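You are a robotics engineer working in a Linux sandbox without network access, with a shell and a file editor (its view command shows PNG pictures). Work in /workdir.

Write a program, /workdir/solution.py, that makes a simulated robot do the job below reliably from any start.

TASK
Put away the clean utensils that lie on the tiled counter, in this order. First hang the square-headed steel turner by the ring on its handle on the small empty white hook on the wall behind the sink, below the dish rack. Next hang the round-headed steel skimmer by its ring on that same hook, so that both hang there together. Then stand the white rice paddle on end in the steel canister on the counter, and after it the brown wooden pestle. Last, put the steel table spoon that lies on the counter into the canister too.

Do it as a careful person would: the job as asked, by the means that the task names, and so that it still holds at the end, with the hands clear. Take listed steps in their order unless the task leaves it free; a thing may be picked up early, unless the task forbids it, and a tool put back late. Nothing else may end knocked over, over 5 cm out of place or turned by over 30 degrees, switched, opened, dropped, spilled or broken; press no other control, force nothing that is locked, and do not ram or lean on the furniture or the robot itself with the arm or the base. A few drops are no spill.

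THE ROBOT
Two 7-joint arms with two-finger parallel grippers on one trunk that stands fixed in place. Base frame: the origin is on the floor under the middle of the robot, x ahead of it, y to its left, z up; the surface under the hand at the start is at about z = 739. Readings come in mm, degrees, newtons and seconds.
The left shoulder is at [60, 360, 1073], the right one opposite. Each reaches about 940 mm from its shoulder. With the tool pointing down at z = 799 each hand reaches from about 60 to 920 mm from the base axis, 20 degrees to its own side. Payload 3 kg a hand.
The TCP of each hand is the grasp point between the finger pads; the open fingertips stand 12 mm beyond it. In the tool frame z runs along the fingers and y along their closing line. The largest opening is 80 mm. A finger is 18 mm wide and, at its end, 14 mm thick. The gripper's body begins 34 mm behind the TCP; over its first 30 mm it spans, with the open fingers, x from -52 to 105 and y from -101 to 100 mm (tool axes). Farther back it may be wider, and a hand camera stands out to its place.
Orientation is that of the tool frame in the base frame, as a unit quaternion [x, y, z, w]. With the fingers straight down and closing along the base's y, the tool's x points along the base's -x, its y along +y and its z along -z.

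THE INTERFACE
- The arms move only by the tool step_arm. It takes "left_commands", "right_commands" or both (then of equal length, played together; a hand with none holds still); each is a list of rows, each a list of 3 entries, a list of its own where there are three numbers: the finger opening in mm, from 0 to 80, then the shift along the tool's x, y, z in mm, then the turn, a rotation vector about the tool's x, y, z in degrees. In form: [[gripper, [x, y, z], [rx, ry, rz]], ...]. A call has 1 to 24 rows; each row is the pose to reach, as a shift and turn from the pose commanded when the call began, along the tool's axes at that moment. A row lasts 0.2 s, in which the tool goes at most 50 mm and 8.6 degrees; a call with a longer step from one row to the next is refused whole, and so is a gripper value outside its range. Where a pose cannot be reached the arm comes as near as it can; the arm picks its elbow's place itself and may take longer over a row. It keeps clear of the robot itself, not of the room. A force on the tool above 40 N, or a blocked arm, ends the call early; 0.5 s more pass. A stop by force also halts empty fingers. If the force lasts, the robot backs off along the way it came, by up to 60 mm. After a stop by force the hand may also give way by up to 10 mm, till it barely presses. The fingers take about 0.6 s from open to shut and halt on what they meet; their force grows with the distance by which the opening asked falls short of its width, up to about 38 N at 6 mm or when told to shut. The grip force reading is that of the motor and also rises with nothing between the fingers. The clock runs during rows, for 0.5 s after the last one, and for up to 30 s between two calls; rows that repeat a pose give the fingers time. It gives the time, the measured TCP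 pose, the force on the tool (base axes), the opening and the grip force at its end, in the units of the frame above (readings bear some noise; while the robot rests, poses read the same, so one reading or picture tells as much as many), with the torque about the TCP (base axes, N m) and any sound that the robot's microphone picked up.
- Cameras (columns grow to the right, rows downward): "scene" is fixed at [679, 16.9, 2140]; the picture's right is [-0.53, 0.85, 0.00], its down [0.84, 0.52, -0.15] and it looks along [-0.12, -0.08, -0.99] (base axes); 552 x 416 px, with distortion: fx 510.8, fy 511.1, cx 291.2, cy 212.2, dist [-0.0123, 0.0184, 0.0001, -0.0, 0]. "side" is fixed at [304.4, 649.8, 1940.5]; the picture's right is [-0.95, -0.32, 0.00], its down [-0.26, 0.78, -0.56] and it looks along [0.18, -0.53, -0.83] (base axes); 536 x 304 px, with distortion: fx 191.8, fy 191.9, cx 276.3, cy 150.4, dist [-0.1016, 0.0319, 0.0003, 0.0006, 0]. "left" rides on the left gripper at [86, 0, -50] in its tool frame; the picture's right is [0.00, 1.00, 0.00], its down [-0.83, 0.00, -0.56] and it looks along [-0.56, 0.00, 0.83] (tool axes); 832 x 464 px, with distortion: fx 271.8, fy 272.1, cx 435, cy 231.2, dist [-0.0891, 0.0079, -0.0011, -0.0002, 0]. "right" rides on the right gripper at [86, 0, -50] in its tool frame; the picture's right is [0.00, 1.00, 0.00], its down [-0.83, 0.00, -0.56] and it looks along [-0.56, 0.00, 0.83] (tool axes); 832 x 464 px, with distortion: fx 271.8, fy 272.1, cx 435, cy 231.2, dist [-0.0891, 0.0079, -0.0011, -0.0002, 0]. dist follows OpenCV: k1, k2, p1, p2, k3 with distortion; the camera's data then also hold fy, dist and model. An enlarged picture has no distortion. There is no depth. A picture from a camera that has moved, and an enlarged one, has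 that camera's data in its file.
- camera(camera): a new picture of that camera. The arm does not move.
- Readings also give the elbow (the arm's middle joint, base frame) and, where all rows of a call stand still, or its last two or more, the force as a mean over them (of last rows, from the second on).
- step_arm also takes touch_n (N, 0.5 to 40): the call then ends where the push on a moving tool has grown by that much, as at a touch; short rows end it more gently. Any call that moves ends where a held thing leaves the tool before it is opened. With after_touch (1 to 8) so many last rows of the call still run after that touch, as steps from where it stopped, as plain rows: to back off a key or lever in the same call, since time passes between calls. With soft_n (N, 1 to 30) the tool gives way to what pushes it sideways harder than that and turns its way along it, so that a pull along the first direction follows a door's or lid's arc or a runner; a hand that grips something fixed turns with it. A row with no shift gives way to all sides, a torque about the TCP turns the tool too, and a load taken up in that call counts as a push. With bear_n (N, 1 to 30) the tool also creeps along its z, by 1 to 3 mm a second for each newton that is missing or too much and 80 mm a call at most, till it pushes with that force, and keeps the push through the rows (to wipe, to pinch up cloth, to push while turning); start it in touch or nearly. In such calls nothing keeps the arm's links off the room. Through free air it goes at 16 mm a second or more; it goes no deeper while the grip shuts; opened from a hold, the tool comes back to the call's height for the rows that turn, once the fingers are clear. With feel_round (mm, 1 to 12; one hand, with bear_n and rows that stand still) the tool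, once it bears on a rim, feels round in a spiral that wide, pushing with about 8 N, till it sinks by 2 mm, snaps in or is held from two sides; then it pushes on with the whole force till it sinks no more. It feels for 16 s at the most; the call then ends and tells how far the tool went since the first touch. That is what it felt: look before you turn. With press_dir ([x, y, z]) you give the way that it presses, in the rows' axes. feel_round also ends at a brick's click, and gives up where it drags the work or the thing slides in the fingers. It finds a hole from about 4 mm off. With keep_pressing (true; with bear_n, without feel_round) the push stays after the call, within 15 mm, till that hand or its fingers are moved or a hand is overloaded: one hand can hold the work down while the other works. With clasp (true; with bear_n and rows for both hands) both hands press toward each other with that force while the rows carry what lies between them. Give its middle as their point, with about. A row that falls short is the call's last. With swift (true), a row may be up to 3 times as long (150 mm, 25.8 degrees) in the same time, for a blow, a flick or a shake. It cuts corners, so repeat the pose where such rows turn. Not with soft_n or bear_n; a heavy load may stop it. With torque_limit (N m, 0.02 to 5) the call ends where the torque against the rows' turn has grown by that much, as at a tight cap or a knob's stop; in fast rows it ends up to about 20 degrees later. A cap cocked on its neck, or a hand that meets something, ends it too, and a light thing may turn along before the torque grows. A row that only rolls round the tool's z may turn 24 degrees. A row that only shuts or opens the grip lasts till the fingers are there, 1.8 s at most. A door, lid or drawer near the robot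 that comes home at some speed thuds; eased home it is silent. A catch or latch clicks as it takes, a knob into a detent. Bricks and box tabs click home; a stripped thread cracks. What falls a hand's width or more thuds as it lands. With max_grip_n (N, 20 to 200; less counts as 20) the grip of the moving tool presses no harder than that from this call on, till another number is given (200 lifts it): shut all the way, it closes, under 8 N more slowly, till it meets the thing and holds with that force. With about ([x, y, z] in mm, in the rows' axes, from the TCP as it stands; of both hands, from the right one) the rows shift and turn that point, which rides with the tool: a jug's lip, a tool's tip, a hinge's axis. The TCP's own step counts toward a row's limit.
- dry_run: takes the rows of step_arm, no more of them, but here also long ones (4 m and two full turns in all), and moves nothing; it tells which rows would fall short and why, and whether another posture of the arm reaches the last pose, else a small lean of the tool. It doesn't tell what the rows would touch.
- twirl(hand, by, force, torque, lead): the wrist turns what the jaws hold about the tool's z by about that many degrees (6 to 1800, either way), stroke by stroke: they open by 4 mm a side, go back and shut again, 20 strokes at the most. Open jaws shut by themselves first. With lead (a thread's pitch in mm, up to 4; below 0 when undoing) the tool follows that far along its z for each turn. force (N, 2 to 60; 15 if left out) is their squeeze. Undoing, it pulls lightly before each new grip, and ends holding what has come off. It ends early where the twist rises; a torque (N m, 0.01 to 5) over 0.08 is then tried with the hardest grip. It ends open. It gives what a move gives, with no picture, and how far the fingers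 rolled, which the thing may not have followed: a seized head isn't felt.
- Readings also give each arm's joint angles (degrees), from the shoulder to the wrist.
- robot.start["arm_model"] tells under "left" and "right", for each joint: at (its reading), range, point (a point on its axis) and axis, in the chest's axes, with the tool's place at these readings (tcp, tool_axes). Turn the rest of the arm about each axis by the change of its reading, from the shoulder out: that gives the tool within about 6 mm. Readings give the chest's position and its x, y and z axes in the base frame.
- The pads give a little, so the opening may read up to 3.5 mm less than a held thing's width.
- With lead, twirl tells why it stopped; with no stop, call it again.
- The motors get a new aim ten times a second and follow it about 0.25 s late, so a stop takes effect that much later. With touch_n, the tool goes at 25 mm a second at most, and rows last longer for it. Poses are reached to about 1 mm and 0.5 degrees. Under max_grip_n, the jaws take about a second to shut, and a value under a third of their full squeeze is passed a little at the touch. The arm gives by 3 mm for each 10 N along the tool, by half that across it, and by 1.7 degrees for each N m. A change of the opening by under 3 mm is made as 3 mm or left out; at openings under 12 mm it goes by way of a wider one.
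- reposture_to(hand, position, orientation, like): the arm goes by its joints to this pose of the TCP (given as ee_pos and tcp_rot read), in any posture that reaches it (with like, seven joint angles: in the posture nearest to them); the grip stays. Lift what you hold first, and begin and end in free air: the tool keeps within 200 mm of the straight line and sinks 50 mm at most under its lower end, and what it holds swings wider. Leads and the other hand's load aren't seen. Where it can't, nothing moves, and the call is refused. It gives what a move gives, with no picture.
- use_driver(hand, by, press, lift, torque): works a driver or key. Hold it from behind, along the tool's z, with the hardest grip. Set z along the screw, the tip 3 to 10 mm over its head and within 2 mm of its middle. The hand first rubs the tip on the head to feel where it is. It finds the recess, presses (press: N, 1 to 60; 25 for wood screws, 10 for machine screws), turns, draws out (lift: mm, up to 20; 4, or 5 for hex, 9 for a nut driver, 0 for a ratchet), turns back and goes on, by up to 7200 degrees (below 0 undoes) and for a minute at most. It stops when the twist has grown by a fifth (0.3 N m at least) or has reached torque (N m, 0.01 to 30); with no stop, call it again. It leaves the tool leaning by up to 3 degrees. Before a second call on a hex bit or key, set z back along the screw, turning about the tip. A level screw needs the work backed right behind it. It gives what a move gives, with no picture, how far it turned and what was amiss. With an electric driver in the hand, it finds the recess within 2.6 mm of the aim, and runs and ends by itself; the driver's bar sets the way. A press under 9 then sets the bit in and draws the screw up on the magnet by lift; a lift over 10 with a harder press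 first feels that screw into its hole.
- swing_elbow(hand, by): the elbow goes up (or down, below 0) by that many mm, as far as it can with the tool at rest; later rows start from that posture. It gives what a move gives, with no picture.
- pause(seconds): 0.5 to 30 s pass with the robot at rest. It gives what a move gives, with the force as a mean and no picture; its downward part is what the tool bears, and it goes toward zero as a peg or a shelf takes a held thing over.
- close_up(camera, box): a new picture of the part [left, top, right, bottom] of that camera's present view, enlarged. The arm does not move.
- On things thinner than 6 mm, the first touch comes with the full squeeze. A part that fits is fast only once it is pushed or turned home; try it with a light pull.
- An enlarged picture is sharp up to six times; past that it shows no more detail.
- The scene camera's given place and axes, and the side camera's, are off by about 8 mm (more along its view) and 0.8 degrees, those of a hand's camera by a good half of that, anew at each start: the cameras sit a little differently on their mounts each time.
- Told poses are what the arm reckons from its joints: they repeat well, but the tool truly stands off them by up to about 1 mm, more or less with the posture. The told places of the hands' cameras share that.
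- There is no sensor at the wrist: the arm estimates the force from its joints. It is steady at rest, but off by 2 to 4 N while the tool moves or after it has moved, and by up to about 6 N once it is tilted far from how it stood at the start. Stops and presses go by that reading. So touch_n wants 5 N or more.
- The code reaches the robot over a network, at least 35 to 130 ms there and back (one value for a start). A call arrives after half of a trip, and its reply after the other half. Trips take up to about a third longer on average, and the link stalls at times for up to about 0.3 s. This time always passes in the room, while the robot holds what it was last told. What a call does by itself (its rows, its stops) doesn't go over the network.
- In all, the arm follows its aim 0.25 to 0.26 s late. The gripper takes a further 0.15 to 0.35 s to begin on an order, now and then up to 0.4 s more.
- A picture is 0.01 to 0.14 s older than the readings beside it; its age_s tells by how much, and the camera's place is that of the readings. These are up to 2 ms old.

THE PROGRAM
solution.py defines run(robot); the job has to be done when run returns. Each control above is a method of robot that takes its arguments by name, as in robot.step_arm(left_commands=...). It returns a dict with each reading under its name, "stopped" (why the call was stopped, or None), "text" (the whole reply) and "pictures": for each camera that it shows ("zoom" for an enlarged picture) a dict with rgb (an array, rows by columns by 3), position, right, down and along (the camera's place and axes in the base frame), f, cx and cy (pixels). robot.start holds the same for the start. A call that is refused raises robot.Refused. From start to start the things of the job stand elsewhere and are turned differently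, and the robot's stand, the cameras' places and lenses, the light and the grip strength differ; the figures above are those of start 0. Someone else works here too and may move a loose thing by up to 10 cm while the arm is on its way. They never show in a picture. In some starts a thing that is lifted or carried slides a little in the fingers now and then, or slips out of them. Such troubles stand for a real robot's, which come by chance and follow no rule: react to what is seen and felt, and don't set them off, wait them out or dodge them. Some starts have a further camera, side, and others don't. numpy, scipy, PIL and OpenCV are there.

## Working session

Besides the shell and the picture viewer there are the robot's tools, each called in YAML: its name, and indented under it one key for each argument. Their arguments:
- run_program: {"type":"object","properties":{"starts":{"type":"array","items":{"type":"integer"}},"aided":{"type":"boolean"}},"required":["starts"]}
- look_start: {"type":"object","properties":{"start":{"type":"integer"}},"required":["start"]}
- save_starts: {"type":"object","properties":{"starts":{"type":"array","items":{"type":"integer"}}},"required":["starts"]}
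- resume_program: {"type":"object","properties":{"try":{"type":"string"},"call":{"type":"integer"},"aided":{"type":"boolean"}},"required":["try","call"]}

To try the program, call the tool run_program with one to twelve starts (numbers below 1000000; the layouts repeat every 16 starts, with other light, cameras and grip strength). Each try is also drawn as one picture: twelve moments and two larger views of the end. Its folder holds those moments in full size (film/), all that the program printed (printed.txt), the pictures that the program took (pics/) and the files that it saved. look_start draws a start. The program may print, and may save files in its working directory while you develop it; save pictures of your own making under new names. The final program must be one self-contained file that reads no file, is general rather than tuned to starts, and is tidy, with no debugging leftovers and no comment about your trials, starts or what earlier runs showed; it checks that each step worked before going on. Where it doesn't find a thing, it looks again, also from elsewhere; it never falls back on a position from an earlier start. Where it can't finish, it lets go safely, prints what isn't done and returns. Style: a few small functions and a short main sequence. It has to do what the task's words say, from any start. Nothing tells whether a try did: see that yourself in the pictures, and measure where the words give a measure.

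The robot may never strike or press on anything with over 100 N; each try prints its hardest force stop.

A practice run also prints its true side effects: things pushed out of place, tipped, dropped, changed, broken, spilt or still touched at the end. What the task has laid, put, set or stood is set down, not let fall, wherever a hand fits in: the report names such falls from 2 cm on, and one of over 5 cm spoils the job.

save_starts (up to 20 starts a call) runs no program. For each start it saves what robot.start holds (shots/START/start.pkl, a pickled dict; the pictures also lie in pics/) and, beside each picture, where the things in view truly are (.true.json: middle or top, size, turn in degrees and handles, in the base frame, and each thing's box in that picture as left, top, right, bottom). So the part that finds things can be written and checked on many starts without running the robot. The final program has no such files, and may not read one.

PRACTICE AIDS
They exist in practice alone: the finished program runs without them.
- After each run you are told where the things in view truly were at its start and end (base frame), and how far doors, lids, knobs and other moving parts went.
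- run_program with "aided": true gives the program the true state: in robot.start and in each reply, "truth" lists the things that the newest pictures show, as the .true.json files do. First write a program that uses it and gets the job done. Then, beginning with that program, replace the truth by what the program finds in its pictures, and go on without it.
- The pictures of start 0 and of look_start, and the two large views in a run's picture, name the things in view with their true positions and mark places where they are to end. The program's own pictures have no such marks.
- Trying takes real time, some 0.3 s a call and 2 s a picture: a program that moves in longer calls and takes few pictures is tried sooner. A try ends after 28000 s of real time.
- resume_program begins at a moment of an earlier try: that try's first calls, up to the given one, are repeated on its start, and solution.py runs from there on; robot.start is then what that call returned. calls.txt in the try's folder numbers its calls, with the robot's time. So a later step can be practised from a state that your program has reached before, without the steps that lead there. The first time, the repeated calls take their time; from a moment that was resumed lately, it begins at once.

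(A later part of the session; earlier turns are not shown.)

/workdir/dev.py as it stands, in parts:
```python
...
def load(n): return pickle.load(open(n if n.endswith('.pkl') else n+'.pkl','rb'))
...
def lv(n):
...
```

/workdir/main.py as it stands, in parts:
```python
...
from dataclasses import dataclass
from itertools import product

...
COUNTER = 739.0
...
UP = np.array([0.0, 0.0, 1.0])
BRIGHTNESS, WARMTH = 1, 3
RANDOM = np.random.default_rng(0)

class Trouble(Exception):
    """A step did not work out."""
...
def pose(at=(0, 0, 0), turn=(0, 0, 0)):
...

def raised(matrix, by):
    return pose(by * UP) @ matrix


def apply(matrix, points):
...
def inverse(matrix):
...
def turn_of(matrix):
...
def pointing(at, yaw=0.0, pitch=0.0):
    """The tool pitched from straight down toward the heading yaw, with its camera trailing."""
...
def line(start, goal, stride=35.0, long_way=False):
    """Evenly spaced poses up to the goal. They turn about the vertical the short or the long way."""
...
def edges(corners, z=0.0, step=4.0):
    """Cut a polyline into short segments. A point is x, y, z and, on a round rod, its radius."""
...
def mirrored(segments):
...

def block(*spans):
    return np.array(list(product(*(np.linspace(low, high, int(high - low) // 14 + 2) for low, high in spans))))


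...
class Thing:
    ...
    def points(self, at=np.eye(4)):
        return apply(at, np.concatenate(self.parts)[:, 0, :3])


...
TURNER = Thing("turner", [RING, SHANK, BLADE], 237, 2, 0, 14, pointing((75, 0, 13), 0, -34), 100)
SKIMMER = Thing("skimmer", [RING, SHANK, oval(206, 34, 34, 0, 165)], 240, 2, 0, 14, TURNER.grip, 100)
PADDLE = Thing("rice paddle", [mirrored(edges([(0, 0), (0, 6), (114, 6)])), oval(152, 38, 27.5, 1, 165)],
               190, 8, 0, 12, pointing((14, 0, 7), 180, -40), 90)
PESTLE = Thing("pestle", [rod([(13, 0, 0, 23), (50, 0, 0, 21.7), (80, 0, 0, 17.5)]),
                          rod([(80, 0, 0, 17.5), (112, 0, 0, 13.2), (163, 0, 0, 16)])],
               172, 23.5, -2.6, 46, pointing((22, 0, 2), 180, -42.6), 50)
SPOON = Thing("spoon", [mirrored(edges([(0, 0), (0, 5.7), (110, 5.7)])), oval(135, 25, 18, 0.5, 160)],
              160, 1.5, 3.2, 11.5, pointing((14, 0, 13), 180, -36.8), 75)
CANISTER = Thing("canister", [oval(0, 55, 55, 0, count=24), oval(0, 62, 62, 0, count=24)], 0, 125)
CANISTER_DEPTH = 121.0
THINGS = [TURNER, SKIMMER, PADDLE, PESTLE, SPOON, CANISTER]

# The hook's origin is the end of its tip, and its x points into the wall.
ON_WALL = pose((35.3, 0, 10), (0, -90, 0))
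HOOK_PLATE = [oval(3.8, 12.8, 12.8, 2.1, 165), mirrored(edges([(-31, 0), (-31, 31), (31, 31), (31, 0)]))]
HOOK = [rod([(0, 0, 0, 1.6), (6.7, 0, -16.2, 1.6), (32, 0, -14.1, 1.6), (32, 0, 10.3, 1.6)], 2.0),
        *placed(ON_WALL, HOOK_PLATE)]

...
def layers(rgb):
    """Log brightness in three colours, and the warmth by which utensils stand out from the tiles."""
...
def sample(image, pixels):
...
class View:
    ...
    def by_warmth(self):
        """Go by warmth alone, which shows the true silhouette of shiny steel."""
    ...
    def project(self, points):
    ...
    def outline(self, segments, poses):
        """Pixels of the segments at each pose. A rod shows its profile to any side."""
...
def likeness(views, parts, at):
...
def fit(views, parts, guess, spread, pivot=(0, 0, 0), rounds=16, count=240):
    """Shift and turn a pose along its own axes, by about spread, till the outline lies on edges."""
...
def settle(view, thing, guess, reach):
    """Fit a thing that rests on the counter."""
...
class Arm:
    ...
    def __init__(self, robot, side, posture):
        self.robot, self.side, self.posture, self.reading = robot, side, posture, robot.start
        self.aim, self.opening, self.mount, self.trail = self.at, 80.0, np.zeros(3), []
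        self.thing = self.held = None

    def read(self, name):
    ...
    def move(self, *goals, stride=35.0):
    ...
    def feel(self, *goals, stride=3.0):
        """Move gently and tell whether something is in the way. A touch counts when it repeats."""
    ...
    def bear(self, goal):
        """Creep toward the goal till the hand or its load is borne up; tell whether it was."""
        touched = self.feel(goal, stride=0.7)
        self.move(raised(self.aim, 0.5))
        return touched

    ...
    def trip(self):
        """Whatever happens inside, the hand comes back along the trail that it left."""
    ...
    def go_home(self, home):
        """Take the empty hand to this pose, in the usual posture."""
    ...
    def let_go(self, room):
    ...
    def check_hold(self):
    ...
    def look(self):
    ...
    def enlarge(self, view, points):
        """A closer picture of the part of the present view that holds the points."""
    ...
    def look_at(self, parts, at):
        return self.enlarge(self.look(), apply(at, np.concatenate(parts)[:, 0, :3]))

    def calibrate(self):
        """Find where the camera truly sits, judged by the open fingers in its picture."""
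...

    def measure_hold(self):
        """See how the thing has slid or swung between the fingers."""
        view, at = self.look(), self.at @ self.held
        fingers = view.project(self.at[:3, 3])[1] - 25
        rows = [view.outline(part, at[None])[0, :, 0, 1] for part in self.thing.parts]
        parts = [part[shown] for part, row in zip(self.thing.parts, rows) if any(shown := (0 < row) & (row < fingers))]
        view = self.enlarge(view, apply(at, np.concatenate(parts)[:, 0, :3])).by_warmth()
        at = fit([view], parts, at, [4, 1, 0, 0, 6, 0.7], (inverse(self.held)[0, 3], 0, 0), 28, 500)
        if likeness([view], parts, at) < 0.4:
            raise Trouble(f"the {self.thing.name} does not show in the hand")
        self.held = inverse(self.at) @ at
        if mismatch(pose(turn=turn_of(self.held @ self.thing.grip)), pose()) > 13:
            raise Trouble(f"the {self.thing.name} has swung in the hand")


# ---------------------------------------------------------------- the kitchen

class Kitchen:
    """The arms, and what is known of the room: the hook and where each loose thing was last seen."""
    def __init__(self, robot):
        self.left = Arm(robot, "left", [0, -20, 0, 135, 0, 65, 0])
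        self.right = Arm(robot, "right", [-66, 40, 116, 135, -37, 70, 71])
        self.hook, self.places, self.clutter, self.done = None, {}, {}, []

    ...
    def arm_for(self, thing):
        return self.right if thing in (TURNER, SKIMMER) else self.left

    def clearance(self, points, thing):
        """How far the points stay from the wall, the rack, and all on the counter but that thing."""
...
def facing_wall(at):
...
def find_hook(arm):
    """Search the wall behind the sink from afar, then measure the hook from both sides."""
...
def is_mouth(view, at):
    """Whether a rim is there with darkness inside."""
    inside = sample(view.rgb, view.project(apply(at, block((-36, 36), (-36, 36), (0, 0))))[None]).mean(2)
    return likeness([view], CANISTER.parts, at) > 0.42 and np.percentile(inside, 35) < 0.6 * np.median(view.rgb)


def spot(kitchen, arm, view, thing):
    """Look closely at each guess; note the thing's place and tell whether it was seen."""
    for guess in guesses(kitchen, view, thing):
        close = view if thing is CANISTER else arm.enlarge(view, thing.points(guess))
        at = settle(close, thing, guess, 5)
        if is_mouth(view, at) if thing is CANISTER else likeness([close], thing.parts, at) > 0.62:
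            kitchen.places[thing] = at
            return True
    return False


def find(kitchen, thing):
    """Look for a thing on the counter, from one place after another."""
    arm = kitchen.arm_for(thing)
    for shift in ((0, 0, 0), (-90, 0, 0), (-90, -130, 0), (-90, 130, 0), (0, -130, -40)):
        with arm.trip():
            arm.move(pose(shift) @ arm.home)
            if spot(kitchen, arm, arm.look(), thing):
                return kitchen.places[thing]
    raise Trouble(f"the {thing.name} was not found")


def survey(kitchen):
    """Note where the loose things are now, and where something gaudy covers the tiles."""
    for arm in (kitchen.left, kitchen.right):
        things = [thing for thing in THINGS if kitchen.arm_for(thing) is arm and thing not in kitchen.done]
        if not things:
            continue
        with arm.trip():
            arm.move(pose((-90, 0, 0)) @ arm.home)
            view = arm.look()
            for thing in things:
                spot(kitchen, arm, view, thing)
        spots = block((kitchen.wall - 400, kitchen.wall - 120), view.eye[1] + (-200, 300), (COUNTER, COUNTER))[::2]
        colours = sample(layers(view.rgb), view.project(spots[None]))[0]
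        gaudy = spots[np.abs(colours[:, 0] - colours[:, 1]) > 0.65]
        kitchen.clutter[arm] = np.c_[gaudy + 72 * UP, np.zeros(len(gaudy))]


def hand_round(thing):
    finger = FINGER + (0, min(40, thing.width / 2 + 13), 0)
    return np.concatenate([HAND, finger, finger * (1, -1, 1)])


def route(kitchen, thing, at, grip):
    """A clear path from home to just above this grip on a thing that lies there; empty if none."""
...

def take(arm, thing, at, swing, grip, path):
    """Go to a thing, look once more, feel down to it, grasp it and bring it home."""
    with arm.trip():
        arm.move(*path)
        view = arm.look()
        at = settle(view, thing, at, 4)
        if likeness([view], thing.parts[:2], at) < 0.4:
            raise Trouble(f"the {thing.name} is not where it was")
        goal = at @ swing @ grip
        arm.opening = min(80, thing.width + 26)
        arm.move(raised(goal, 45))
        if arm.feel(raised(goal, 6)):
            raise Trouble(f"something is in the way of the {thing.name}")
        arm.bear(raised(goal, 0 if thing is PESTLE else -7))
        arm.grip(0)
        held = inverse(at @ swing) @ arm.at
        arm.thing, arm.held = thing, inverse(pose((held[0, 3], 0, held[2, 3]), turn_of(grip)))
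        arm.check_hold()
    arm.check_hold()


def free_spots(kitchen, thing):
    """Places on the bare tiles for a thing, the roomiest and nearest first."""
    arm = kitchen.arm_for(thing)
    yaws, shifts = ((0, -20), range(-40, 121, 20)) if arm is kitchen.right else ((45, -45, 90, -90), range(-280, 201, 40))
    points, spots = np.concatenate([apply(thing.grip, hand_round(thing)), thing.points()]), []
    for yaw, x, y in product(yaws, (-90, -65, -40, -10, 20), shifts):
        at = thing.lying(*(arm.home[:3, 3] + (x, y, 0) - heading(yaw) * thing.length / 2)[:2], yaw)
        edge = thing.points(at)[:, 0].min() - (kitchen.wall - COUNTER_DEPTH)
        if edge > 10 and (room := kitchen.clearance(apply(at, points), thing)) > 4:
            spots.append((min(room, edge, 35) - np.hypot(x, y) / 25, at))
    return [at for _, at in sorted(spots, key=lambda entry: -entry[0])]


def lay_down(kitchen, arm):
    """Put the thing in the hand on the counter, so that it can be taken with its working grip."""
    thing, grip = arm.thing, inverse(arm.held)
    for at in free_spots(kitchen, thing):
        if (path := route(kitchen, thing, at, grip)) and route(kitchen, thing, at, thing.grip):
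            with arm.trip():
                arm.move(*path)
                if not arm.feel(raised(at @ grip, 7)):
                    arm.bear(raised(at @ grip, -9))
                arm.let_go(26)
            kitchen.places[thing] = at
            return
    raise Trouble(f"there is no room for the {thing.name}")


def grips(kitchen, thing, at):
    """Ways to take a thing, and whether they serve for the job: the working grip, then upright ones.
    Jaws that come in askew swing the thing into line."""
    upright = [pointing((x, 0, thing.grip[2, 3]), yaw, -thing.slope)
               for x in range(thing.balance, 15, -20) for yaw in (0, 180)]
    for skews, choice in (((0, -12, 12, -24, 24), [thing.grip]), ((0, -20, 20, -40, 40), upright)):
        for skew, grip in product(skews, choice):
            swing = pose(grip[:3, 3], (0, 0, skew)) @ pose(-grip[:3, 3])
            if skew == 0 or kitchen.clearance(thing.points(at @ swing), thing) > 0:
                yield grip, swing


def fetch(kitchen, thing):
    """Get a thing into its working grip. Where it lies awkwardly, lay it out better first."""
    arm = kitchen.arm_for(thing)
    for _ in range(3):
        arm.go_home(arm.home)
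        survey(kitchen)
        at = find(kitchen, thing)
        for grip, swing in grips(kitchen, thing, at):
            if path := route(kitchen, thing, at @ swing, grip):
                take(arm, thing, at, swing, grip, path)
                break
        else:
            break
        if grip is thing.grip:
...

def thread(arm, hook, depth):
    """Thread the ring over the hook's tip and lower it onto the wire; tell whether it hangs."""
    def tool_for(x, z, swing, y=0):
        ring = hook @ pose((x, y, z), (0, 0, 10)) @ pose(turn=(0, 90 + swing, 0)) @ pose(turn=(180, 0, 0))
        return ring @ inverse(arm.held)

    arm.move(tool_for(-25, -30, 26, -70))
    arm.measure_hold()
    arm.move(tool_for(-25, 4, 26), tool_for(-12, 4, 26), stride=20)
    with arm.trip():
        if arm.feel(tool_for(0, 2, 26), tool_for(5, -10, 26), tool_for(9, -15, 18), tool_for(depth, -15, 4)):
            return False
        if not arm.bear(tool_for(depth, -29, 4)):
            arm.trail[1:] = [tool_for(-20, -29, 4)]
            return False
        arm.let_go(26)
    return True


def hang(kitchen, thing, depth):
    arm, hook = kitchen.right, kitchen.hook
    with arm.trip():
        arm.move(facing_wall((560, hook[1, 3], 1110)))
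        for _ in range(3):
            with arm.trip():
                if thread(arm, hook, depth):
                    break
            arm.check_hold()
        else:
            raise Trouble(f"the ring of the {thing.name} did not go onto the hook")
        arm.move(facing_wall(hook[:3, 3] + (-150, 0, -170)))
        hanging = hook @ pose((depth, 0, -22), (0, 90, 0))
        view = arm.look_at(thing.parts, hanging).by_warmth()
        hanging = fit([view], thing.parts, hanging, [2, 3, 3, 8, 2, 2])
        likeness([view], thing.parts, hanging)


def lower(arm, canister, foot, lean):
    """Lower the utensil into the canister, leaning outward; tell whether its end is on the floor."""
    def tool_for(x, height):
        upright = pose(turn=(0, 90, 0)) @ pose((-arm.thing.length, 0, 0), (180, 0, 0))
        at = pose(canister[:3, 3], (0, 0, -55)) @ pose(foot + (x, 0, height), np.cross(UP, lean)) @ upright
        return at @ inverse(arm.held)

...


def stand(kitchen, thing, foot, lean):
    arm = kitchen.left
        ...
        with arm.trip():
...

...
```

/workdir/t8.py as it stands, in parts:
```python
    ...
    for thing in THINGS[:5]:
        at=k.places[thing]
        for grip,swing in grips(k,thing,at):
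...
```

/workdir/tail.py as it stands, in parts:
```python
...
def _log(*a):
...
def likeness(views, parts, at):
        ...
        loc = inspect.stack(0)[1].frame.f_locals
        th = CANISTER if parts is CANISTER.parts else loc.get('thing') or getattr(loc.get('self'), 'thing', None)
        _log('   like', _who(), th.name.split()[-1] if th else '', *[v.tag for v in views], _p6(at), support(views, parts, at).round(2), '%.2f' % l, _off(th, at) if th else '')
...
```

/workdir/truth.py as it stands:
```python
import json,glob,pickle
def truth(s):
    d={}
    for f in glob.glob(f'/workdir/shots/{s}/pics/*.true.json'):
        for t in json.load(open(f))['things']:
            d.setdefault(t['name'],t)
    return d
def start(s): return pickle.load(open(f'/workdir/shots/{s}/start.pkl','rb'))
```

```bash
cd /workdir && cp main.py main_v2.py && python3 - <<'E'
s=open('main.py').read()
def rep(a,b,cnt=1):
    global s
    assert s.count(a)==cnt,(a,s.count(a))
    s=s.replace(a,b)
def between(a,b,new):
    global s
    i=s.index(a); j=s.index(b,i) if b else len(s)
    s=s[:i]+new+s[j:]
rep("        self.thing = self.held = None\n","        self.home = self.thing = self.taken = self.held = None\n")
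rep("self.move(raised(self.aim, 0.5))","self.move(raised(self.at, 0.5))")
between("    def measure_hold(self):","# ---------------------------------------------------------------- the kitchen",'''    def measure_hold(self, limit):
        """See how the thing has slid or swung between the fingers; it may swing up to the limit."""
        view, thing, pivot = self.look(), self.thing, (inverse(self.held)[0, 3], 0, 0)
        fingers = view.project(self.at[:3, 3])[1] - 25
        for swing in (0, 15):
            at = self.at @ self.held @ about(pivot, (0, swing, 0))
            rows = [view.outline(part, at[None])[0, :, 0, 1] for part in thing.parts]
            parts = [part[(0 < row) & (row < fingers)] for part, row in zip(thing.parts, rows)]
            if parts := [part for part in parts if len(part)]:
                close = self.enlarge(view, points_of(parts, at)).by_warmth()
                at = fit([close], parts, at, [4, 1, 0, 0, 6, 0.7], pivot, 28, 500)
                if likeness([close], parts, at) > 0.58:
                    break
        else:
            raise Trouble(f"the {thing.name} does not lie in the hand as it should")
        self.held = inverse(self.at) @ at
        if np.linalg.norm(turn_of(self.held @ thing.grip)) > limit:
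            raise Trouble(f"the {thing.name} has swung in the hand")


''')
rep('''def raised(matrix, by):''','''def about(pivot, turn):
    return pose(pivot, turn) @ pose(np.negative(pivot))


def raised(matrix, by):''')
rep('''def block(*spans):''','''def points_of(parts, at):
    return apply(at, np.concatenate(parts)[:, 0, :3])


def block(*spans):''')
rep('''        return apply(at, np.concatenate(self.parts)[:, 0, :3])''','''        return points_of(self.parts, at)''')
rep('''self.enlarge(self.look(), apply(at, np.concatenate(parts)[:, 0, :3]))''','''self.enlarge(self.look(), points_of(parts, at))''')
rep("self.hook, self.places, self.clutter, self.done = None, {}, {}, []","self.hook, self.places, self.clutter, self.before, self.done = None, {}, {}, {}, []")
rep("likeness([close], thing.parts, at) > 0.62","likeness([close], thing.parts[-2:], at) > 0.62")
rep('''CANISTER_DEPTH = 121.0
''','''CANISTER_DEPTH = 121.0
MOUTH = np.array([(x, y, 0) for x, y in product(range(-48, 49, 3), repeat=2) if np.hypot(x, y) < 50])
SHOULDERS = mirrored(edges([(166.5, 9), (166.5, 28), (180, 28)]))
''')
rep('''THINGS = [TURNER, SKIMMER, PADDLE, PESTLE, SPOON, CANISTER]
''','''THINGS = [TURNER, SKIMMER, PADDLE, PESTLE, SPOON, CANISTER]

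# How far each ring goes onto the hook; where each end goes on the canister's floor, and the lean.
ON_HOOK = {TURNER: 25, SKIMMER: 15}
IN_CANISTER = {PADDLE: [(23, 0, 0), (9, 0, 0)], PESTLE: [(-5, 2, 0), (5, 8, 0)],
               SPOON: [(-20, -22, 0), (-4, -4.5, 0)]}
''')
rep("return self.right if thing in (TURNER, SKIMMER) else self.left","return self.right if thing in ON_HOOK else self.left")
rep("view.project(apply(at, block((-36, 36), (-36, 36), (0, 0))))[None]).mean(2)","view.project(apply(at, MOUTH))[None]).mean(2)")
between("def find(kitchen, thing):","def hand_round(thing):",'''def look_for(kitchen, things, viewpoints):
    """Look for things on the counter from one place after another; gives those that were not seen."""
    for shift in viewpoints:
        if things:
            arm = kitchen.arm_for(things[0])
            with arm.trip():
                arm.move(pose(shift) @ arm.home)
                view = arm.look()
                things = [thing for thing in things if not spot(kitchen, arm, view, thing)]
    return things


def survey(kitchen):
    """Note where the loose things are now, and where something gaudy covers the tiles."""
    for arm in (kitchen.left, kitchen.right):
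        if things := [thing for thing in THINGS if kitchen.arm_for(thing) is arm and thing not in kitchen.done]:
            view = arm.look()
            look_for(kitchen, [thing for thing in things if not spot(kitchen, arm, view, thing)], VIEWPOINTS[1:2])
            spots = block(kitchen.wall - (400, 120), view.eye[1] + (-200, 300), (COUNTER, COUNTER))[::2]
            colours = sample(layers(view.rgb), view.project(spots[None]))[0]
            gaudy = spots[np.abs(colours[:, 0] - colours[:, 1]) > 0.65]
            kitchen.clutter[arm] = np.c_[gaudy + 72 * UP, np.zeros(len(gaudy))]


''')
rep('''RANDOM = np.random.default_rng(0)''','''VIEWPOINTS = [(0, 0, 0), (-90, 0, 0), (-90, -130, 0), (-90, 130, 0), (0, -130, -40)]
RANDOM = np.random.default_rng(0)''')
between("def take(arm, thing","def free_spots",'''def take(arm, thing, at, swing, grip, path):
    """Go to a thing, look once more, feel down to it, grasp it and bring it home."""
    with arm.trip():
        arm.move(*path)
        view = arm.look()
        at = settle(view, thing, at, 4)
        if likeness([view], thing.parts[:2], at) < 0.4:
            raise Trouble(f"the {thing.name} is not where it was")
        goal = at @ swing @ grip
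        arm.opening = min(80, thing.width + 26)
        arm.move(raised(goal, 45))
        if not arm.feel(raised(goal, 6)):
            arm.bear(raised(goal, -7 if grip is thing.grip and thing is not PESTLE else -0.5))
        if arm.at[2, 3] > goal[2, 3] + 3:
            raise Trouble(f"something is in the way of the {thing.name}")
        arm.grip(0)
        x, _, z = (inverse(at @ swing) @ arm.at)[:3, 3]
        arm.thing, arm.taken = thing, pose((x, 0, z), turn_of(grip))
        arm.held = inverse(arm.taken)
        arm.check_hold()
        if grip is thing.grip:
            try:
                arm.measure_hold(13)
            except Trouble:
                arm.let_go(26)
                raise
    arm.check_hold()


''')
between("def lay_down(kitchen, arm):","def thread(arm",'''def lay_down(kitchen, arm):
    """Put the thing in the hand on the counter, if possible where its working grip can take it."""
    thing, spots = arm.thing, free_spots(kitchen, arm.thing)
    handy = (at for at in spots if route(kitchen, thing, at, thing.grip))
    for at in chain(handy, spots, [kitchen.places[thing]]):
        if path := route(kitchen, thing, at, arm.taken):
            kitchen.places[thing] = at
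            with arm.trip():
                arm.move(*path)
                if not arm.feel(raised(at @ arm.taken, 6)):
                    arm.bear(at @ arm.taken)
                arm.let_go(26)
            return
    raise Trouble(f"there is no room for the {thing.name}")


def grips(kitchen, thing, at):
    """Ways to take a thing: the working grip, then upright ones that only serve to move it.
    Jaws that come in askew swing the thing into line."""
    upright = [pointing((x, 0, max(2, 13.3 - thing.height - x * np.radians(thing.slope))), yaw, -thing.slope)
               for x in range(thing.balance, 15, -20) for yaw in (0, 180)]
    for skews, choice in (((0, -12, 12, -24, 24), [thing.grip]), ((0, -20, 20, -40, 40), upright)):
        for skew, grip in product(skews, choice):
            swing = about(grip[:3, 3], (0, 0, skew))
            if skew == 0 or kitchen.clearance(thing.points(at @ swing), thing) > 0:
                yield grip, swing


def fetch(kitchen, thing):
    """Get a thing into its working grip; where it lies awkwardly, lay it out better first.
    Tells whether it was on the counter."""
    arm = kitchen.arm_for(thing)
    for _ in range(3):
        if arm.thing:
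            lay_down(kitchen, arm)
        arm.go_home(arm.home)
        survey(kitchen)
        if look_for(kitchen, [thing], VIEWPOINTS):
            return False
        at = kitchen.places[thing]
        for grip, swing in grips(kitchen, thing, at):
            if path := route(kitchen, thing, at @ swing, grip):
                take(arm, thing, at, swing, grip, path)
                if grip is thing.grip:
                    return True
                break
    raise Trouble(f"the {thing.name} cannot be reached")


''')
rep("    arm.measure_hold()\n    arm.move(tool_for(-25, 4, 26)","    arm.measure_hold(23)\n    arm.move(tool_for(-25, 4, 26)")
between("def hang(kitchen","def lower(arm",'''def hang(kitchen, thing):
    arm, hook = kitchen.right, kitchen.hook
    with arm.trip():
        arm.move(facing_wall((560, hook[1, 3], 1110)))
        for _ in range(3):
            with arm.trip():
                if thread(arm, hook, ON_HOOK[thing]):
                    return
            arm.check_hold()
    raise Trouble(f"the ring of the {thing.name} did not go onto the hook")


def hangs(kitchen, thing):
    """Whether the thing is seen to hang on the hook, the skimmer with the turner behind it."""
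    arm, hook = kitchen.right, kitchen.hook
    outlines = {thing: thing.parts, **({TURNER: [SHOULDERS]} if thing is SKIMMER else {})}
    with arm.trip():
        arm.move(facing_wall((560, hook[1, 3], 1110)))
        for side in (0, -70, 70):
            arm.move(facing_wall(hook[:3, 3] + (-150, side, -170)))
            view = arm.look_at(thing.parts, hook @ pose((20, 0, -22), (0, 90, 0)))
            for one, parts in list(outlines.items()):
                at = fit([view], parts, hook @ pose((ON_HOOK[one], 0, -21), (0, 90, 0)), [2, 3, 3, 8, 2, 2])
                if likeness([view], parts[-2:], at) > 0.62:
                    del outlines[one]
            if not outlines:
                return True
    return False


''')
between("def stand(kitchen",None,'''def stand(kitchen, thing):
    arm = kitchen.left
    for turn in (0, -50, 50):
        if look_for(kitchen, [CANISTER], VIEWPOINTS):
            raise Trouble("the canister was not found")
        canister, kitchen.before[thing] = kitchen.places[CANISTER], arm.look()
        arm.measure_hold(13)
        with arm.trip():
            if lower(arm, canister, *apply(pose(turn=(0, 0, turn)), IN_CANISTER[thing])):
                view = arm.look()
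                if is_mouth(view, settle(view, CANISTER, canister, 4)) or True:
                    arm.let_go(14)
                    return
    raise Trouble(f"the {thing.name} did not go into the canister")


def stands(kitchen, thing):
    """Whether the thing is off the counter, and something new shows in the canister's mouth."""
    if thing not in kitchen.before or look_for(kitchen, [thing, CANISTER], VIEWPOINTS[:2]) != [thing]:
        return False
    before, after = (sample(layers(view.rgb)[..., BRIGHTNESS], view.project(apply(kitchen.places[CANISTER], MOUTH))[None])
                     for view in (kitchen.before[thing], kitchen.left.look()))
    changed = np.mean(np.abs(after - before) > 0.25)
    _log('   changed', changed)
    return changed > 0.005


def put_away(kitchen, thing, place, is_placed):
    """Fetch a thing, put it in its place and check it; after a mishap begin again from the counter."""
    arm = kitchen.arm_for(thing)
    for _ in range(8):
        try:
            if fetch(kitchen, thing):
                place(kitchen, thing)
            if is_placed(kitchen, thing):
                kitchen.done.append(thing)
                kitchen.places.pop(thing, None)
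                return
            print(f"Trying again: the {thing.name} is not seen in its place")
        except (Trouble, arm.robot.Refused) as trouble:
            print(f"Trying again: {trouble}")
    if arm.thing:
        lay_down(kitchen, arm)
    raise Trouble(f"the {thing.name} could not be put away")


def get_ready(kitchen):
    """Calibrate the hand cameras, find the hook, and bring both hands over the counter."""
    for arm, y in ((kitchen.left, 400), (kitchen.right, -60)):
        arm.go_home(pointing((400, y, 1060)))
        arm.calibrate()
    kitchen.hook = find_hook(kitchen.right)
    for arm, y in ((kitchen.left, 900), (kitchen.right, 450)):
        arm.go_home(pointing((kitchen.wall - 340, kitchen.hook[1, 3] + y, 1060)))


def run(robot):
    kitchen = Kitchen(robot)
    try:
        get_ready(kitchen)
        for thing in ON_HOOK:
            put_away(kitchen, thing, hang, hangs)
        kitchen.right.go_home(pointing((400, -300, 1100)))
        for thing in IN_CANISTER:
            put_away(kitchen, thing, stand, stands)
        print("All five utensils are put away.")
    except (Trouble, robot.Refused) as trouble:
        left = [thing.name for thing in (*ON_HOOK, *IN_CANISTER) if thing not in kitchen.done]
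        print(f"Stopped: {trouble}. Not put away: {', '.join(left)}.")
''')
rep("from itertools import product","from itertools import chain, product")
rep("spots = block(kitchen.wall - (400, 120),","spots = block((kitchen.wall - 400, kitchen.wall - 120),")
open('main.py','w').write(s)
E
cat > t11.py <<'E'
from dev import *
for f in ['runs/014_start29/v123','runs/014_start26/v182','runs/014_start12/v159','runs/014_start29/v073','runs/014_start26/v070']:
    for warm in (0,1):
        v=lv(f); v.layers=WARMTH if warm else slice(None)
        at0=pickle.load(open(f+'.fit','rb'))['at']; hook=pose((at0[0,3]-(15 if '07' not in f[-3:] else 25),at0[1,3],1188))
        o=[]
        for th,parts in ((TURNER,TURNER.parts),(SKIMMER,SKIMMER.parts),(TURNER,[SHOULDERS])):
            at=fit([v],parts,hook@pose((ON_HOOK[th],0,-21),(0,90,0)),[2,3,3,8,2,2])
            o.append('%.2f'%likeness([v],parts[-2:],at))
        print(f,warm,o)
E
python3 t11.py
```

```text
runs/014_start29/v123 0 ['0.54', '0.95', '0.96']
runs/014_start29/v123 1 ['0.46', '0.86', '0.94']
runs/014_start26/v182 0 ['0.55', '0.88', '0.95']
runs/014_start26/v182 1 ['0.53', '0.87', '0.91']
runs/014_start12/v159 0 ['0.53', '0.89', '0.20']
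runs/014_start12/v159 1 ['0.45', '0.90', '0.22']
runs/014_start29/v073 0 ['0.88', '0.63', '0.98']
runs/014_start29/v073 1 ['0.85', '0.52', '0.90']
runs/014_start26/v070 0 ['0.93', '0.58', '0.98']
runs/014_start26/v070 1 ['0.91', '0.49', '0.95']
```

```bash
cd /workdir && python3 - <<'E'
s=open('main.py').read()
def rep(a,b,cnt=1):
    global s
    assert s.count(a)==cnt,(a,s.count(a))
    s=s.replace(a,b)
rep("view = arm.look_at(thing.parts, hook @ pose((20, 0, -22), (0, 90, 0)))","view = arm.look_at(thing.parts, hook @ pose((20, 0, -22), (0, 90, 0))).by_warmth()")
rep('''                if likeness([view], parts[-2:], at) > 0.62:
                    del outlines[one]
            if not outlines:
                return True
    return False
''','''                if likeness([view], parts[-2:], at) > 0.66:
                    del outlines[one]
            if not outlines:
                return True
    kitchen.done = [one for one in kitchen.done if one not in outlines]
    return False
''')
open('main.py','w').write(s)
t=open('tail.py').read()
t=t.replace("loc.get('thing') or getattr","loc.get('one') or loc.get('thing') or getattr")
open('tail.py','w').write(t)
E
cat main.py tail.py > solution.py && python3 -c "import solution" && sed -i 's/k.places\[thing\]$/k.places[thing]/' t8.py && python3 t8.py | cut -c1-200
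```

```text
0 turner 27 s-0  | kimmer 21 s-0  | paddle -4 s-0 (90, 0)->(-447 379 45) | pestle 15 s-0  | spoon 180 s-0  2.3
1 turner 27 s-0  | kimmer 22 s-0  | paddle -6 s-0 (90, 0)->(-430 231 90) | pestle -0 s-12  | spoon 12 s-0  2.3
2 turner 27 s-0  | kimmer -0 s-0 (100, 0)->(-463 37 -20) | paddle -7 s-0 (70, 0)->(-430 271 90) | pestle 32 s-0  | spoon 102 s-0  2.4
3 turner 27 s-0  | kimmer 21 s-0  | paddle -22 s-0 (90, 0)->(-380 701 -90) | pestle 43 s-0  | spoon 74 s-0  2.3
4 turner 27 s-0  | kimmer 13 s-0  | paddle 7 s-0 (90, 0)->(-447 379 45) | pestle 36 s-0  | spoon 157 s-0  2.2
5 turner 27 s-0  | kimmer 21 s-0  | paddle 19 s-0 (90, 0)->(-417 633 -45) | pestle 17 s-0  | spoon 142 s-0  2.5
6 turner 27 s-0  | kimmer 35 s-0  | paddle 10 s-0  | pestle 20 s-0  | spoon 123 s-0  0.3
7 turner 27 s-0  | kimmer 20 s-0  | paddle 87 s-0  | pestle 36 s-0  | spoon 77 s-0  0.3
8 turner 27 s-0  | kimmer 12 s-0  | paddle 69 s-0  | pestle 47 s-0  | spoon 204 s-0  0.3
9 turner 27 s-0  | kimmer 22 s-0  | paddle 75 s-0  | pestle -11 s-12  | spoon -2 s-24  0.5
10 turner 27 s-0  | kimmer -6 s-0 (20, 0)->(-463 37 -20) | paddle -6 s-0 (90, 0)->(-447 379 45) | pestle 4 s-0  | spoon 169 s-0  2.5
11 turner 27 s-0  | kimmer 24 s-0  | paddle 37 s-0  | pestle 37 s-0  | spoon 1 s-0 (75, 0)->(-407 389 45) 1.3
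12 turner 27 s-0  | kimmer 5 s-0  | paddle -13 s-0 (90, 0)->(-430 231 90) | pestle 27 s-0  | spoon 194 s-0  2.0
13 turner 27 s-0  | kimmer 21 s-0  | paddle -16 s-0 (90, 0)->(-417 633 -45) | pestle 16 s-0  | spoon 55 s-0  2.1
14 turner 27 s-0  | kimmer 20 s-0  | paddle 180 s-0  | pestle 23 s-0  | spoon -65 s-0 (75, 0)->(-407 389 45) 1.3
15 turner 27 s-0  | kimmer 21 s-0  | paddle -5 s-0 (90, 0)->(-430 271 90) | pestle 27 s-0  | spoon 158 s-0  2.0
```

run_program:
  starts: [32,33,35,41,43,46]
  aided: true

```text
start 32: the program ran to its end; ended at 626 s after 389 calls; force stops 0; side effects: none; picture: runs/016_start32/film.png
truly, at the start (base frame, mm): steel turner middle [561.0, -30.0, 741.0], turned -90.0 degrees; white hook top [871.0, -454.0, 1175.0], turned -90.0 degrees; steel skimmer middle [563.0, 100.0, 741.0], turned -90.0 degrees; rice paddle middle [465.0, 229.0, 744.0], turned -178.0 degrees; rack pot top [684.0, 267.0, 743.0], turned 25.0 degrees; pestle middle [643.0, 413.0, 759.0], turned -90.0 degrees; table spoon middle [493.0, 580.0, 741.0], turned 4.0 degrees; steel canister middle [684.0, 267.0, 802.0], turned 25.0 degrees; rice bowl middle [760.0, -185.0, 1379.0], turned -90.0 degrees; rice bowl middle [760.0, -249.0, 1379.0], turned -90.0 degrees; rice bowl middle [760.0, -313.0, 1379.0], turned -90.0 degrees; steel dipper middle [852.0, 212.0, 1262.0], turned 0.0 degrees; rice bowl middle [760.0, -377.0, 1379.0], turned -90.0 degrees; small cup middle [720.0, -442.0, 1353.0], turned 110.0 degrees; towel loop middle [866.0, 122.0, 1381.0], turned -90.0 degrees; hand towel middle [862.0, 119.0, 1187.0], its own corners [[839.0, 165.0, 1139.0], [856.0, 54.0, 1051.0], [866.0, 122.0, 1367.0], [882.0, 164.0, 1130.0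]], 19% lying open
truly, at the end (base frame, mm): steel turner middle [881.0, -454.0, 1057.0], turned 99.0 degrees; white hook top [871.0, -454.0, 1175.0], turned -90.0 degrees; steel skimmer middle [865.0, -454.0, 1054.0], turned 100.0 degrees; rice paddle middle [709.0, 229.0, 833.0], turned 129.0 degrees; rack pot top [684.0, 267.0, 743.0], turned 26.0 degrees; pestle middle [704.0, 264.0, 828.0], turned -41.0 degrees; table spoon middle [674.0, 245.0, 805.0], turned 134.0 degrees; steel canister middle [684.0, 267.0, 802.0], turned 26.0 degrees; bag of garlic middle [789.0, 672.0, 1160.0], turned -90.0 degrees; hand towel middle [866.0, 485.0, 1158.0], its own corners [[851.0, 550.0, 1059.0], [864.0, 418.0, 1107.0], [875.0, 428.0, 1069.0], [885.0, 546.0, 1107.0]], 17% lying open; plastic colander middle [766.0, 570.0, 774.0], turned -90.0 degrees; steel dipper middle [852.0, 212.0, 1262.0], turned 0.0 degrees; kitchen tap spout middle [786.0, -260.0, 976.0], turned to 0.0 degrees (shut -45.0, open 25.0); small cup middle [720.0, -442.0, 1353.0], turned 110.0 degrees
truly, parts that move: kitchen tap spout turns from -45 (shut) to 25 (open) degrees: 0 at the start, 0 to 0 on the way, 0 at the end; kitchen tap lever turns from 0 (shut) to 50 (open) degrees: 0 at the start, 0 to 0 on the way, 0 at the end
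Trying again: the pestle is not seen in its place
All five utensils are put away.

start 33: the program ran to its end; ended at 619 s after 352 calls; force stops 0; side effects: none; picture: runs/016_start33/film.png
truly, at the start (base frame, mm): steel turner middle [611.0, -80.0, 741.0], turned -90.0 degrees; white hook top [921.0, -504.0, 1175.0], turned -90.0 degrees; steel skimmer middle [613.0, 50.0, 741.0], turned -90.0 degrees; rice paddle middle [515.0, 222.0, 744.0], turned -177.0 degrees; rack pot top [715.0, 213.0, 743.0], turned 31.0 degrees; pestle middle [693.0, 363.0, 759.0], turned -90.0 degrees; table spoon middle [536.0, 511.0, 741.0], turned 100.0 degrees; steel canister middle [715.0, 213.0, 802.0], turned 31.0 degrees; rice bowl middle [810.0, -235.0, 1379.0], turned -90.0 degrees; rice bowl middle [810.0, -299.0, 1379.0], turned -90.0 degrees; rice bowl middle [810.0, -363.0, 1379.0], turned -90.0 degrees; steel dipper middle [902.0, 162.0, 1262.0], turned 0.0 degrees; rice bowl middle [810.0, -427.0, 1379.0], turned -90.0 degrees; towel loop middle [916.0, 435.0, 1375.0], turned -90.0 degrees
truly, at the end (base frame, mm): steel turner middle [930.0, -504.0, 1057.0], turned 98.0 degrees; white hook top [921.0, -504.0, 1175.0], turned -90.0 degrees; steel skimmer middle [919.0, -505.0, 1054.0], turned 100.0 degrees; rice paddle middle [744.0, 179.0, 833.0], turned 146.0 degrees; rack pot top [715.0, 213.0, 743.0], turned 31.0 degrees; pestle middle [735.0, 210.0, 828.0], turned -34.0 degrees; table spoon middle [708.0, 193.0, 805.0], turned 136.0 degrees; steel canister middle [715.0, 213.0, 802.0], turned 31.0 degrees; bag of garlic middle [839.0, 622.0, 1160.0], turned -90.0 degrees; hand towel middle [916.0, 435.0, 1158.0], its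 own corners [[901.0, 500.0, 1059.0], [914.0, 368.0, 1107.0], [925.0, 378.0, 1069.0], [935.0, 496.0, 1107.0]], 17% lying open; plastic colander middle [816.0, 520.0, 774.0], turned -90.0 degrees; steel dipper middle [902.0, 162.0, 1262.0], turned 0.0 degrees; towel loop middle [916.0, 435.0, 1375.0], turned -90.0 degrees
truly, parts that move: kitchen tap spout turns from -45 (shut) to 25 (open) degrees: 0 at the start, 0 to 0 on the way, 0 at the end; kitchen tap lever turns from 0 (shut) to 50 (open) degrees: 0 at the start, 0 to 0 on the way, 0 at the end
Trying again: something is in the way of the rice paddle
All five utensils are put away.

start 35: the program ran to its end; ended at 682 s after 511 calls; force stops 0; side effects: none; picture: runs/016_start35/film.png
truly, at the start (base frame, mm): steel turner middle [561.0, 20.0, 741.0], turned -90.0 degrees; white hook top [871.0, -404.0, 1175.0], turned -90.0 degrees; steel skimmer middle [563.0, 150.0, 741.0], turned -90.0 degrees; rice paddle middle [491.0, 290.0, 744.0], turned 168.0 degrees; rack pot top [711.0, 307.0, 743.0], turned -81.0 degrees; pestle middle [643.0, 462.0, 759.0], turned -90.0 degrees; table spoon middle [439.0, 568.0, 741.0], turned 106.0 degrees; steel canister middle [711.0, 307.0, 802.0], turned -81.0 degrees; rice bowl middle [760.0, -135.0, 1379.0], turned -90.0 degrees; rice bowl middle [760.0, -199.0, 1379.0], turned -90.0 degrees; rice bowl middle [760.0, -263.0, 1379.0], turned -90.0 degrees; rice bowl middle [760.0, -327.0, 1379.0], turned -90.0 degrees; small cup middle [720.0, -393.0, 1353.0], turned 110.0 degrees; kitchen tap spout middle [786.0, -210.0, 976.0], turned to 0.0 degrees (shut -45.0, open 25.0); rice bowl middle [765.0, -215.0, 1606.0], turned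 -90.0 degrees; steel dipper middle [852.0, 262.0, 1262.0], turned 0.0 degrees
truly, at the end (base frame, mm): steel turner middle [882.0, -404.0, 1057.0], turned 98.0 degrees; white hook top [871.0, -404.0, 1175.0], turned -90.0 degrees; steel skimmer middle [870.0, -404.0, 1054.0], turned 99.0 degrees; rice paddle middle [739.0, 268.0, 834.0], turned 127.0 degrees; rack pot top [711.0, 307.0, 743.0], turned -81.0 degrees; pestle middle [732.0, 306.0, 829.0], turned -24.0 degrees; table spoon middle [703.0, 285.0, 805.0], turned 135.0 degrees; steel canister middle [711.0, 307.0, 802.0], turned -81.0 degrees; bag of garlic middle [789.0, 722.0, 1160.0], turned -90.0 degrees; hand towel middle [866.0, 535.0, 1158.0], its own corners [[851.0, 599.0, 1059.0], [864.0, 467.0, 1107.0], [875.0, 478.0, 1069.0], [885.0, 595.0, 1107.0]], 17% lying open; plastic colander middle [767.0, 620.0, 774.0], turned -90.0 degrees; steel dipper middle [852.0, 262.0, 1262.0], turned 0.0 degrees; kitchen tap spout middle [786.0, -210.0, 976.0], turned to 0.0 degrees (shut -45.0, open 25.0); small cup middle [720.0, -393.0, 1353.0], turned 110.0 degrees
truly, parts that move: kitchen tap spout turns from -45 (shut) to 25 (open) degrees: 0 at the start, 0 to 0 on the way, 0 at the end; kitchen tap lever turns from 0 (shut) to 50 (open) degrees: 0 at the start, 0 to 0 on the way, 0 at the end; infrared hob dial turns from 0 (shut) to 180 (open) degrees: 0 at the start, 0 to 0 on the way, 0 at the end
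Trying again: the rice paddle is not seen in its place
Trying again: the rice paddle cannot be reached
Trying again: the rice paddle is not seen in its place
All five utensils are put away.

start 41: the program ran to its end; ended at 467 s after 412 calls; force stops 0; side effects: none; picture: runs/016_start41/film.png
truly, at the start (base frame, mm): steel turner middle [611.0, -80.0, 741.0], turned -90.0 degrees; white hook top [921.0, -504.0, 1175.0], turned -90.0 degrees; steel skimmer middle [613.0, 50.0, 741.0], turned -90.0 degrees; rice paddle middle [515.0, 195.0, 744.0], turned -44.0 degrees; rack pot top [707.0, 220.0, 743.0], turned -36.0 degrees; pestle middle [693.0, 362.0, 759.0], turned -90.0 degrees; table spoon middle [566.0, 590.0, 741.0], turned 111.0 degrees; steel canister middle [707.0, 220.0, 802.0], turned -36.0 degrees; towel loop middle [916.0, 435.0, 1375.0], turned -90.0 degrees; rice bowl middle [810.0, -235.0, 1379.0], turned -90.0 degrees; rice bowl middle [810.0, -299.0, 1379.0], turned -90.0 degrees; hand towel middle [916.0, 435.0, 1158.0], its own corners [[901.0, 499.0, 1059.0], [914.0, 367.0, 1107.0], [925.0, 378.0, 1069.0], [935.0, 495.0, 1107.0]], 17% lying open; steel dipper middle [902.0, 162.0, 1262.0], turned 0.0 degrees; tub lid middle [770.0, 745.0, 1371.0], turned -90.0 degrees; seasoning tub middle [770.0, 745.0, 1331.0], turned -90.0 degrees; rice bowl middle [810.0, -363.0, 1379.0], turned -90.0 degrees
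truly, at the end (base frame, mm): steel turner middle [930.0, -504.0, 1057.0], turned 99.0 degrees; white hook top [921.0, -504.0, 1175.0], turned -90.0 degrees; steel skimmer middle [915.0, -505.0, 1054.0], turned 102.0 degrees; rice paddle middle [733.0, 182.0, 833.0], turned 128.0 degrees; rack pot top [707.0, 220.0, 743.0], turned -36.0 degrees; pestle middle [693.0, 362.0, 759.0], turned -90.0 degrees; table spoon middle [566.0, 590.0, 741.0], turned 111.0 degrees; steel canister middle [707.0, 220.0, 802.0], turned -36.0 degrees; bag of garlic middle [839.0, 622.0, 1160.0], turned -90.0 degrees; hand towel middle [916.0, 435.0, 1158.0], its own corners [[901.0, 499.0, 1059.0], [914.0, 367.0, 1107.0], [925.0, 378.0, 1069.0], [935.0, 495.0, 1107.0]], 17% lying open; plastic colander middle [817.0, 520.0, 774.0], turned -90.0 degrees; steel dipper middle [902.0, 162.0, 1262.0], turned 0.0 degrees; towel loop middle [916.0, 435.0, 1375.0], turned -90.0 degrees
truly, parts that move: kitchen tap spout turns from -45 (shut) to 25 (open) degrees: 0 at the start, 0 to 0 on the way, 0 at the end; kitchen tap lever turns from 0 (shut) to 50 (open) degrees: 0 at the start, 0 to 0 on the way, 0 at the end
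Trying again: the rice paddle is not seen in its place
Trying again: the rice paddle is not seen in its place
Trying again: the rice paddle cannot be reached
Trying again: the rice paddle cannot be reached
Trying again: the rice paddle cannot be reached
Trying again: the rice paddle cannot be reached
Trying again: the rice paddle cannot be reached
Trying again: the rice paddle cannot be reached
Stopped: the rice paddle could not be put away. Not put away: rice paddle, pestle, spoon.

start 43: the program ran to its end; ended at 445 s after 361 calls; force stops 0; side effects: none; picture: runs/016_start43/film.png
truly, at the start (base frame, mm): steel turner middle [511.0, -80.0, 741.0], turned -90.0 degrees; white hook top [821.0, -504.0, 1175.0], turned -90.0 degrees; steel skimmer middle [513.0, 50.0, 741.0], turned -90.0 degrees; rice paddle middle [439.0, 217.0, 744.0], turned 93.0 degrees; rack pot top [639.0, 182.0, 743.0], turned -166.0 degrees; pestle middle [593.0, 362.0, 759.0], turned -90.0 degrees; table spoon middle [430.0, 537.0, 741.0], turned -147.0 degrees; steel canister middle [639.0, 182.0, 802.0], turned -166.0 degrees; rice bowl middle [710.0, -235.0, 1379.0], turned -90.0 degrees; rice bowl middle [710.0, -299.0, 1379.0], turned -90.0 degrees; rice bowl middle [710.0, -363.0, 1379.0], turned -90.0 degrees; towel loop middle [816.0, 435.0, 1375.0], turned -90.0 degrees; hand towel middle [816.0, 435.0, 1158.0], its own corners [[801.0, 499.0, 1059.0], [814.0, 367.0, 1107.0], [825.0, 378.0, 1069.0], [835.0, 495.0, 1107.0]], 17% lying open; steel dipper middle [802.0, 162.0, 1262.0], turned 0.0 degrees; rice bowl middle [710.0, -427.0, 1379.0], turned -90.0 degrees; small cup middle [670.0, -493.0, 1353.0], turned 110.0 degrees
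truly, at the end (base frame, mm): steel turner middle [829.0, -504.0, 1056.0], turned 98.0 degrees; white hook top [821.0, -504.0, 1175.0], turned -90.0 degrees; steel skimmer middle [816.0, -505.0, 1054.0], turned 103.0 degrees; rice paddle middle [668.0, 143.0, 834.0], turned 134.0 degrees; rack pot top [639.0, 182.0, 743.0], turned -166.0 degrees; pestle middle [593.0, 362.0, 759.0], turned -90.0 degrees; table spoon middle [430.0, 537.0, 741.0], turned -147.0 degrees; steel canister middle [639.0, 182.0, 802.0], turned -166.0 degrees; bag of garlic middle [739.0, 622.0, 1160.0], turned -90.0 degrees; hand towel middle [816.0, 435.0, 1158.0], its own corners [[801.0, 499.0, 1059.0], [814.0, 367.0, 1107.0], [825.0, 378.0, 1069.0], [835.0, 495.0, 1107.0]], 17% lying open; kitchen tap spout middle [736.0, -310.0, 976.0], turned to 0.0 degrees (shut -45.0, open 25.0); plastic colander middle [717.0, 520.0, 774.0], turned -90.0 degrees; steel dipper middle [802.0, 162.0, 1262.0], turned 0.0 degrees; rice bowl middle [710.0, -299.0, 1379.0], turned -90.0 degrees; rice bowl middle [710.0, -235.0, 1379.0], turned -90.0 degrees; small cup middle [670.0, -493.0, 1353.0], turned 110.0 degrees
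truly, parts that move: kitchen tap spout turns from -45 (shut) to 25 (open) degrees: 0 at the start, 0 to 0 on the way, 0 at the end; kitchen tap lever turns from 0 (shut) to 50 (open) degrees: 0 at the start, 0 to 0 on the way, 0 at the end
Trying again: the rice paddle is not seen in its place
Trying again: the rice paddle cannot be reached
Trying again: the rice paddle cannot be reached
Trying again: the rice paddle cannot be reached
Trying again: the rice paddle cannot be reached
Trying again: the rice paddle cannot be reached
Trying again: the rice paddle cannot be reached
Trying again: the rice paddle cannot be reached
Stopped: the rice paddle could not be put away. Not put away: rice paddle, pestle, spoon.

start 46: the program ran to its end; ended at 616 s after 430 calls; force stops 0; side effects: none; picture: runs/016_start46/film.png
truly, at the start (base frame, mm): steel turner middle [461.0, -30.0, 741.0], turned -90.0 degrees; white hook top [771.0, -454.0, 1175.0], turned -90.0 degrees; steel skimmer middle [463.0, 100.0, 741.0], turned -90.0 degrees; rice paddle middle [377.0, 220.0, 744.0], turned 5.0 degrees; rack pot top [591.0, 265.0, 743.0], turned -47.0 degrees; pestle middle [543.0, 412.0, 759.0], turned -90.0 degrees; table spoon middle [449.0, 519.0, 741.0], turned 167.0 degrees; steel canister middle [591.0, 265.0, 802.0], turned -47.0 degrees; rice bowl middle [660.0, -185.0, 1379.0], turned -90.0 degrees; rice bowl middle [660.0, -249.0, 1379.0], turned -90.0 degrees; rice bowl middle [660.0, -313.0, 1379.0], turned -90.0 degrees; rice bowl middle [660.0, -377.0, 1379.0], turned -90.0 degrees; steel dipper middle [752.0, 212.0, 1262.0], turned 0.0 degrees; small cup middle [620.0, -443.0, 1353.0], turned 110.0 degrees; tea cup middle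 [700.0, -173.0, 1603.0], turned -90.0 degrees; towel loop middle [766.0, 122.0, 1381.0], turned -90.0 degrees
truly, at the end (base frame, mm): steel turner middle [782.0, -454.0, 1057.0], turned 97.0 degrees; white hook top [771.0, -454.0, 1175.0], turned -90.0 degrees; steel skimmer middle [765.0, -456.0, 1054.0], turned 101.0 degrees; rice paddle middle [377.0, 220.0, 744.0], turned 5.0 degrees; rack pot top [591.0, 265.0, 743.0], turned -47.0 degrees; pestle middle [543.0, 412.0, 759.0], turned -90.0 degrees; table spoon middle [449.0, 519.0, 741.0], turned 167.0 degrees; steel canister middle [591.0, 265.0, 802.0], turned -47.0 degrees; hand towel middle [766.0, 485.0, 1158.0], its own corners [[751.0, 549.0, 1059.0], [764.0, 417.0, 1107.0], [775.0, 428.0, 1069.0], [785.0, 545.0, 1107.0]], 17% lying open; bag of garlic middle [689.0, 672.0, 1160.0], turned -90.0 degrees; kitchen tap spout middle [686.0, -260.0, 976.0], turned to 0.0 degrees (shut -45.0, open 25.0); hand towel middle [762.0, 119.0, 1187.0], its own corners [[739.0, 165.0, 1139.0], [756.0, 54.0, 1051.0], [766.0, 122.0, 1367.0], [782.0, 164.0, 1130.0]], 19% lying open; round serving tray middle [770.0, -177.0, 990.0], turned -90.0 degrees; plastic colander middle [667.0, 570.0, 774.0], turned -90.0 degrees; steel dipper middle [752.0, 212.0, 1262.0], turned 0.0 degrees; dish rag middle [692.0, 28.0, 763.0], its own corners [[717.0, 117.0, 742.0], [711.0, -19.0, 742.0], [732.0, -32.0, 844.0], [581.0, 100.0, 744.0]], 43% lying open
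truly, parts that move: kitchen tap spout turns from -45 (shut) to 25 (open) degrees: 0 at the start, 0 to 0 on the way, 0 at the end; kitchen tap lever turns from 0 (shut) to 50 (open) degrees: 0 at the start, 0 to 0 on the way, 0 at the end
Trying again: the turner is not in the hand
Trying again: the right arm did not get through
Trying again: the right arm did not get through
Trying again: the right arm did not get through
Trying again: the right arm did not get through
Trying again: the right arm did not get through
Trying again: the skimmer is not where it was
Trying again: the skimmer is not where it was
Trying again: the skimmer is not where it was
Trying again: the skimmer is not where it was
Trying again: the skimmer is not where it was
Trying again: the skimmer is not where it was
Stopped: the skimmer could not be put away. Not put away: skimmer, rice paddle, pestle, spoon.
```

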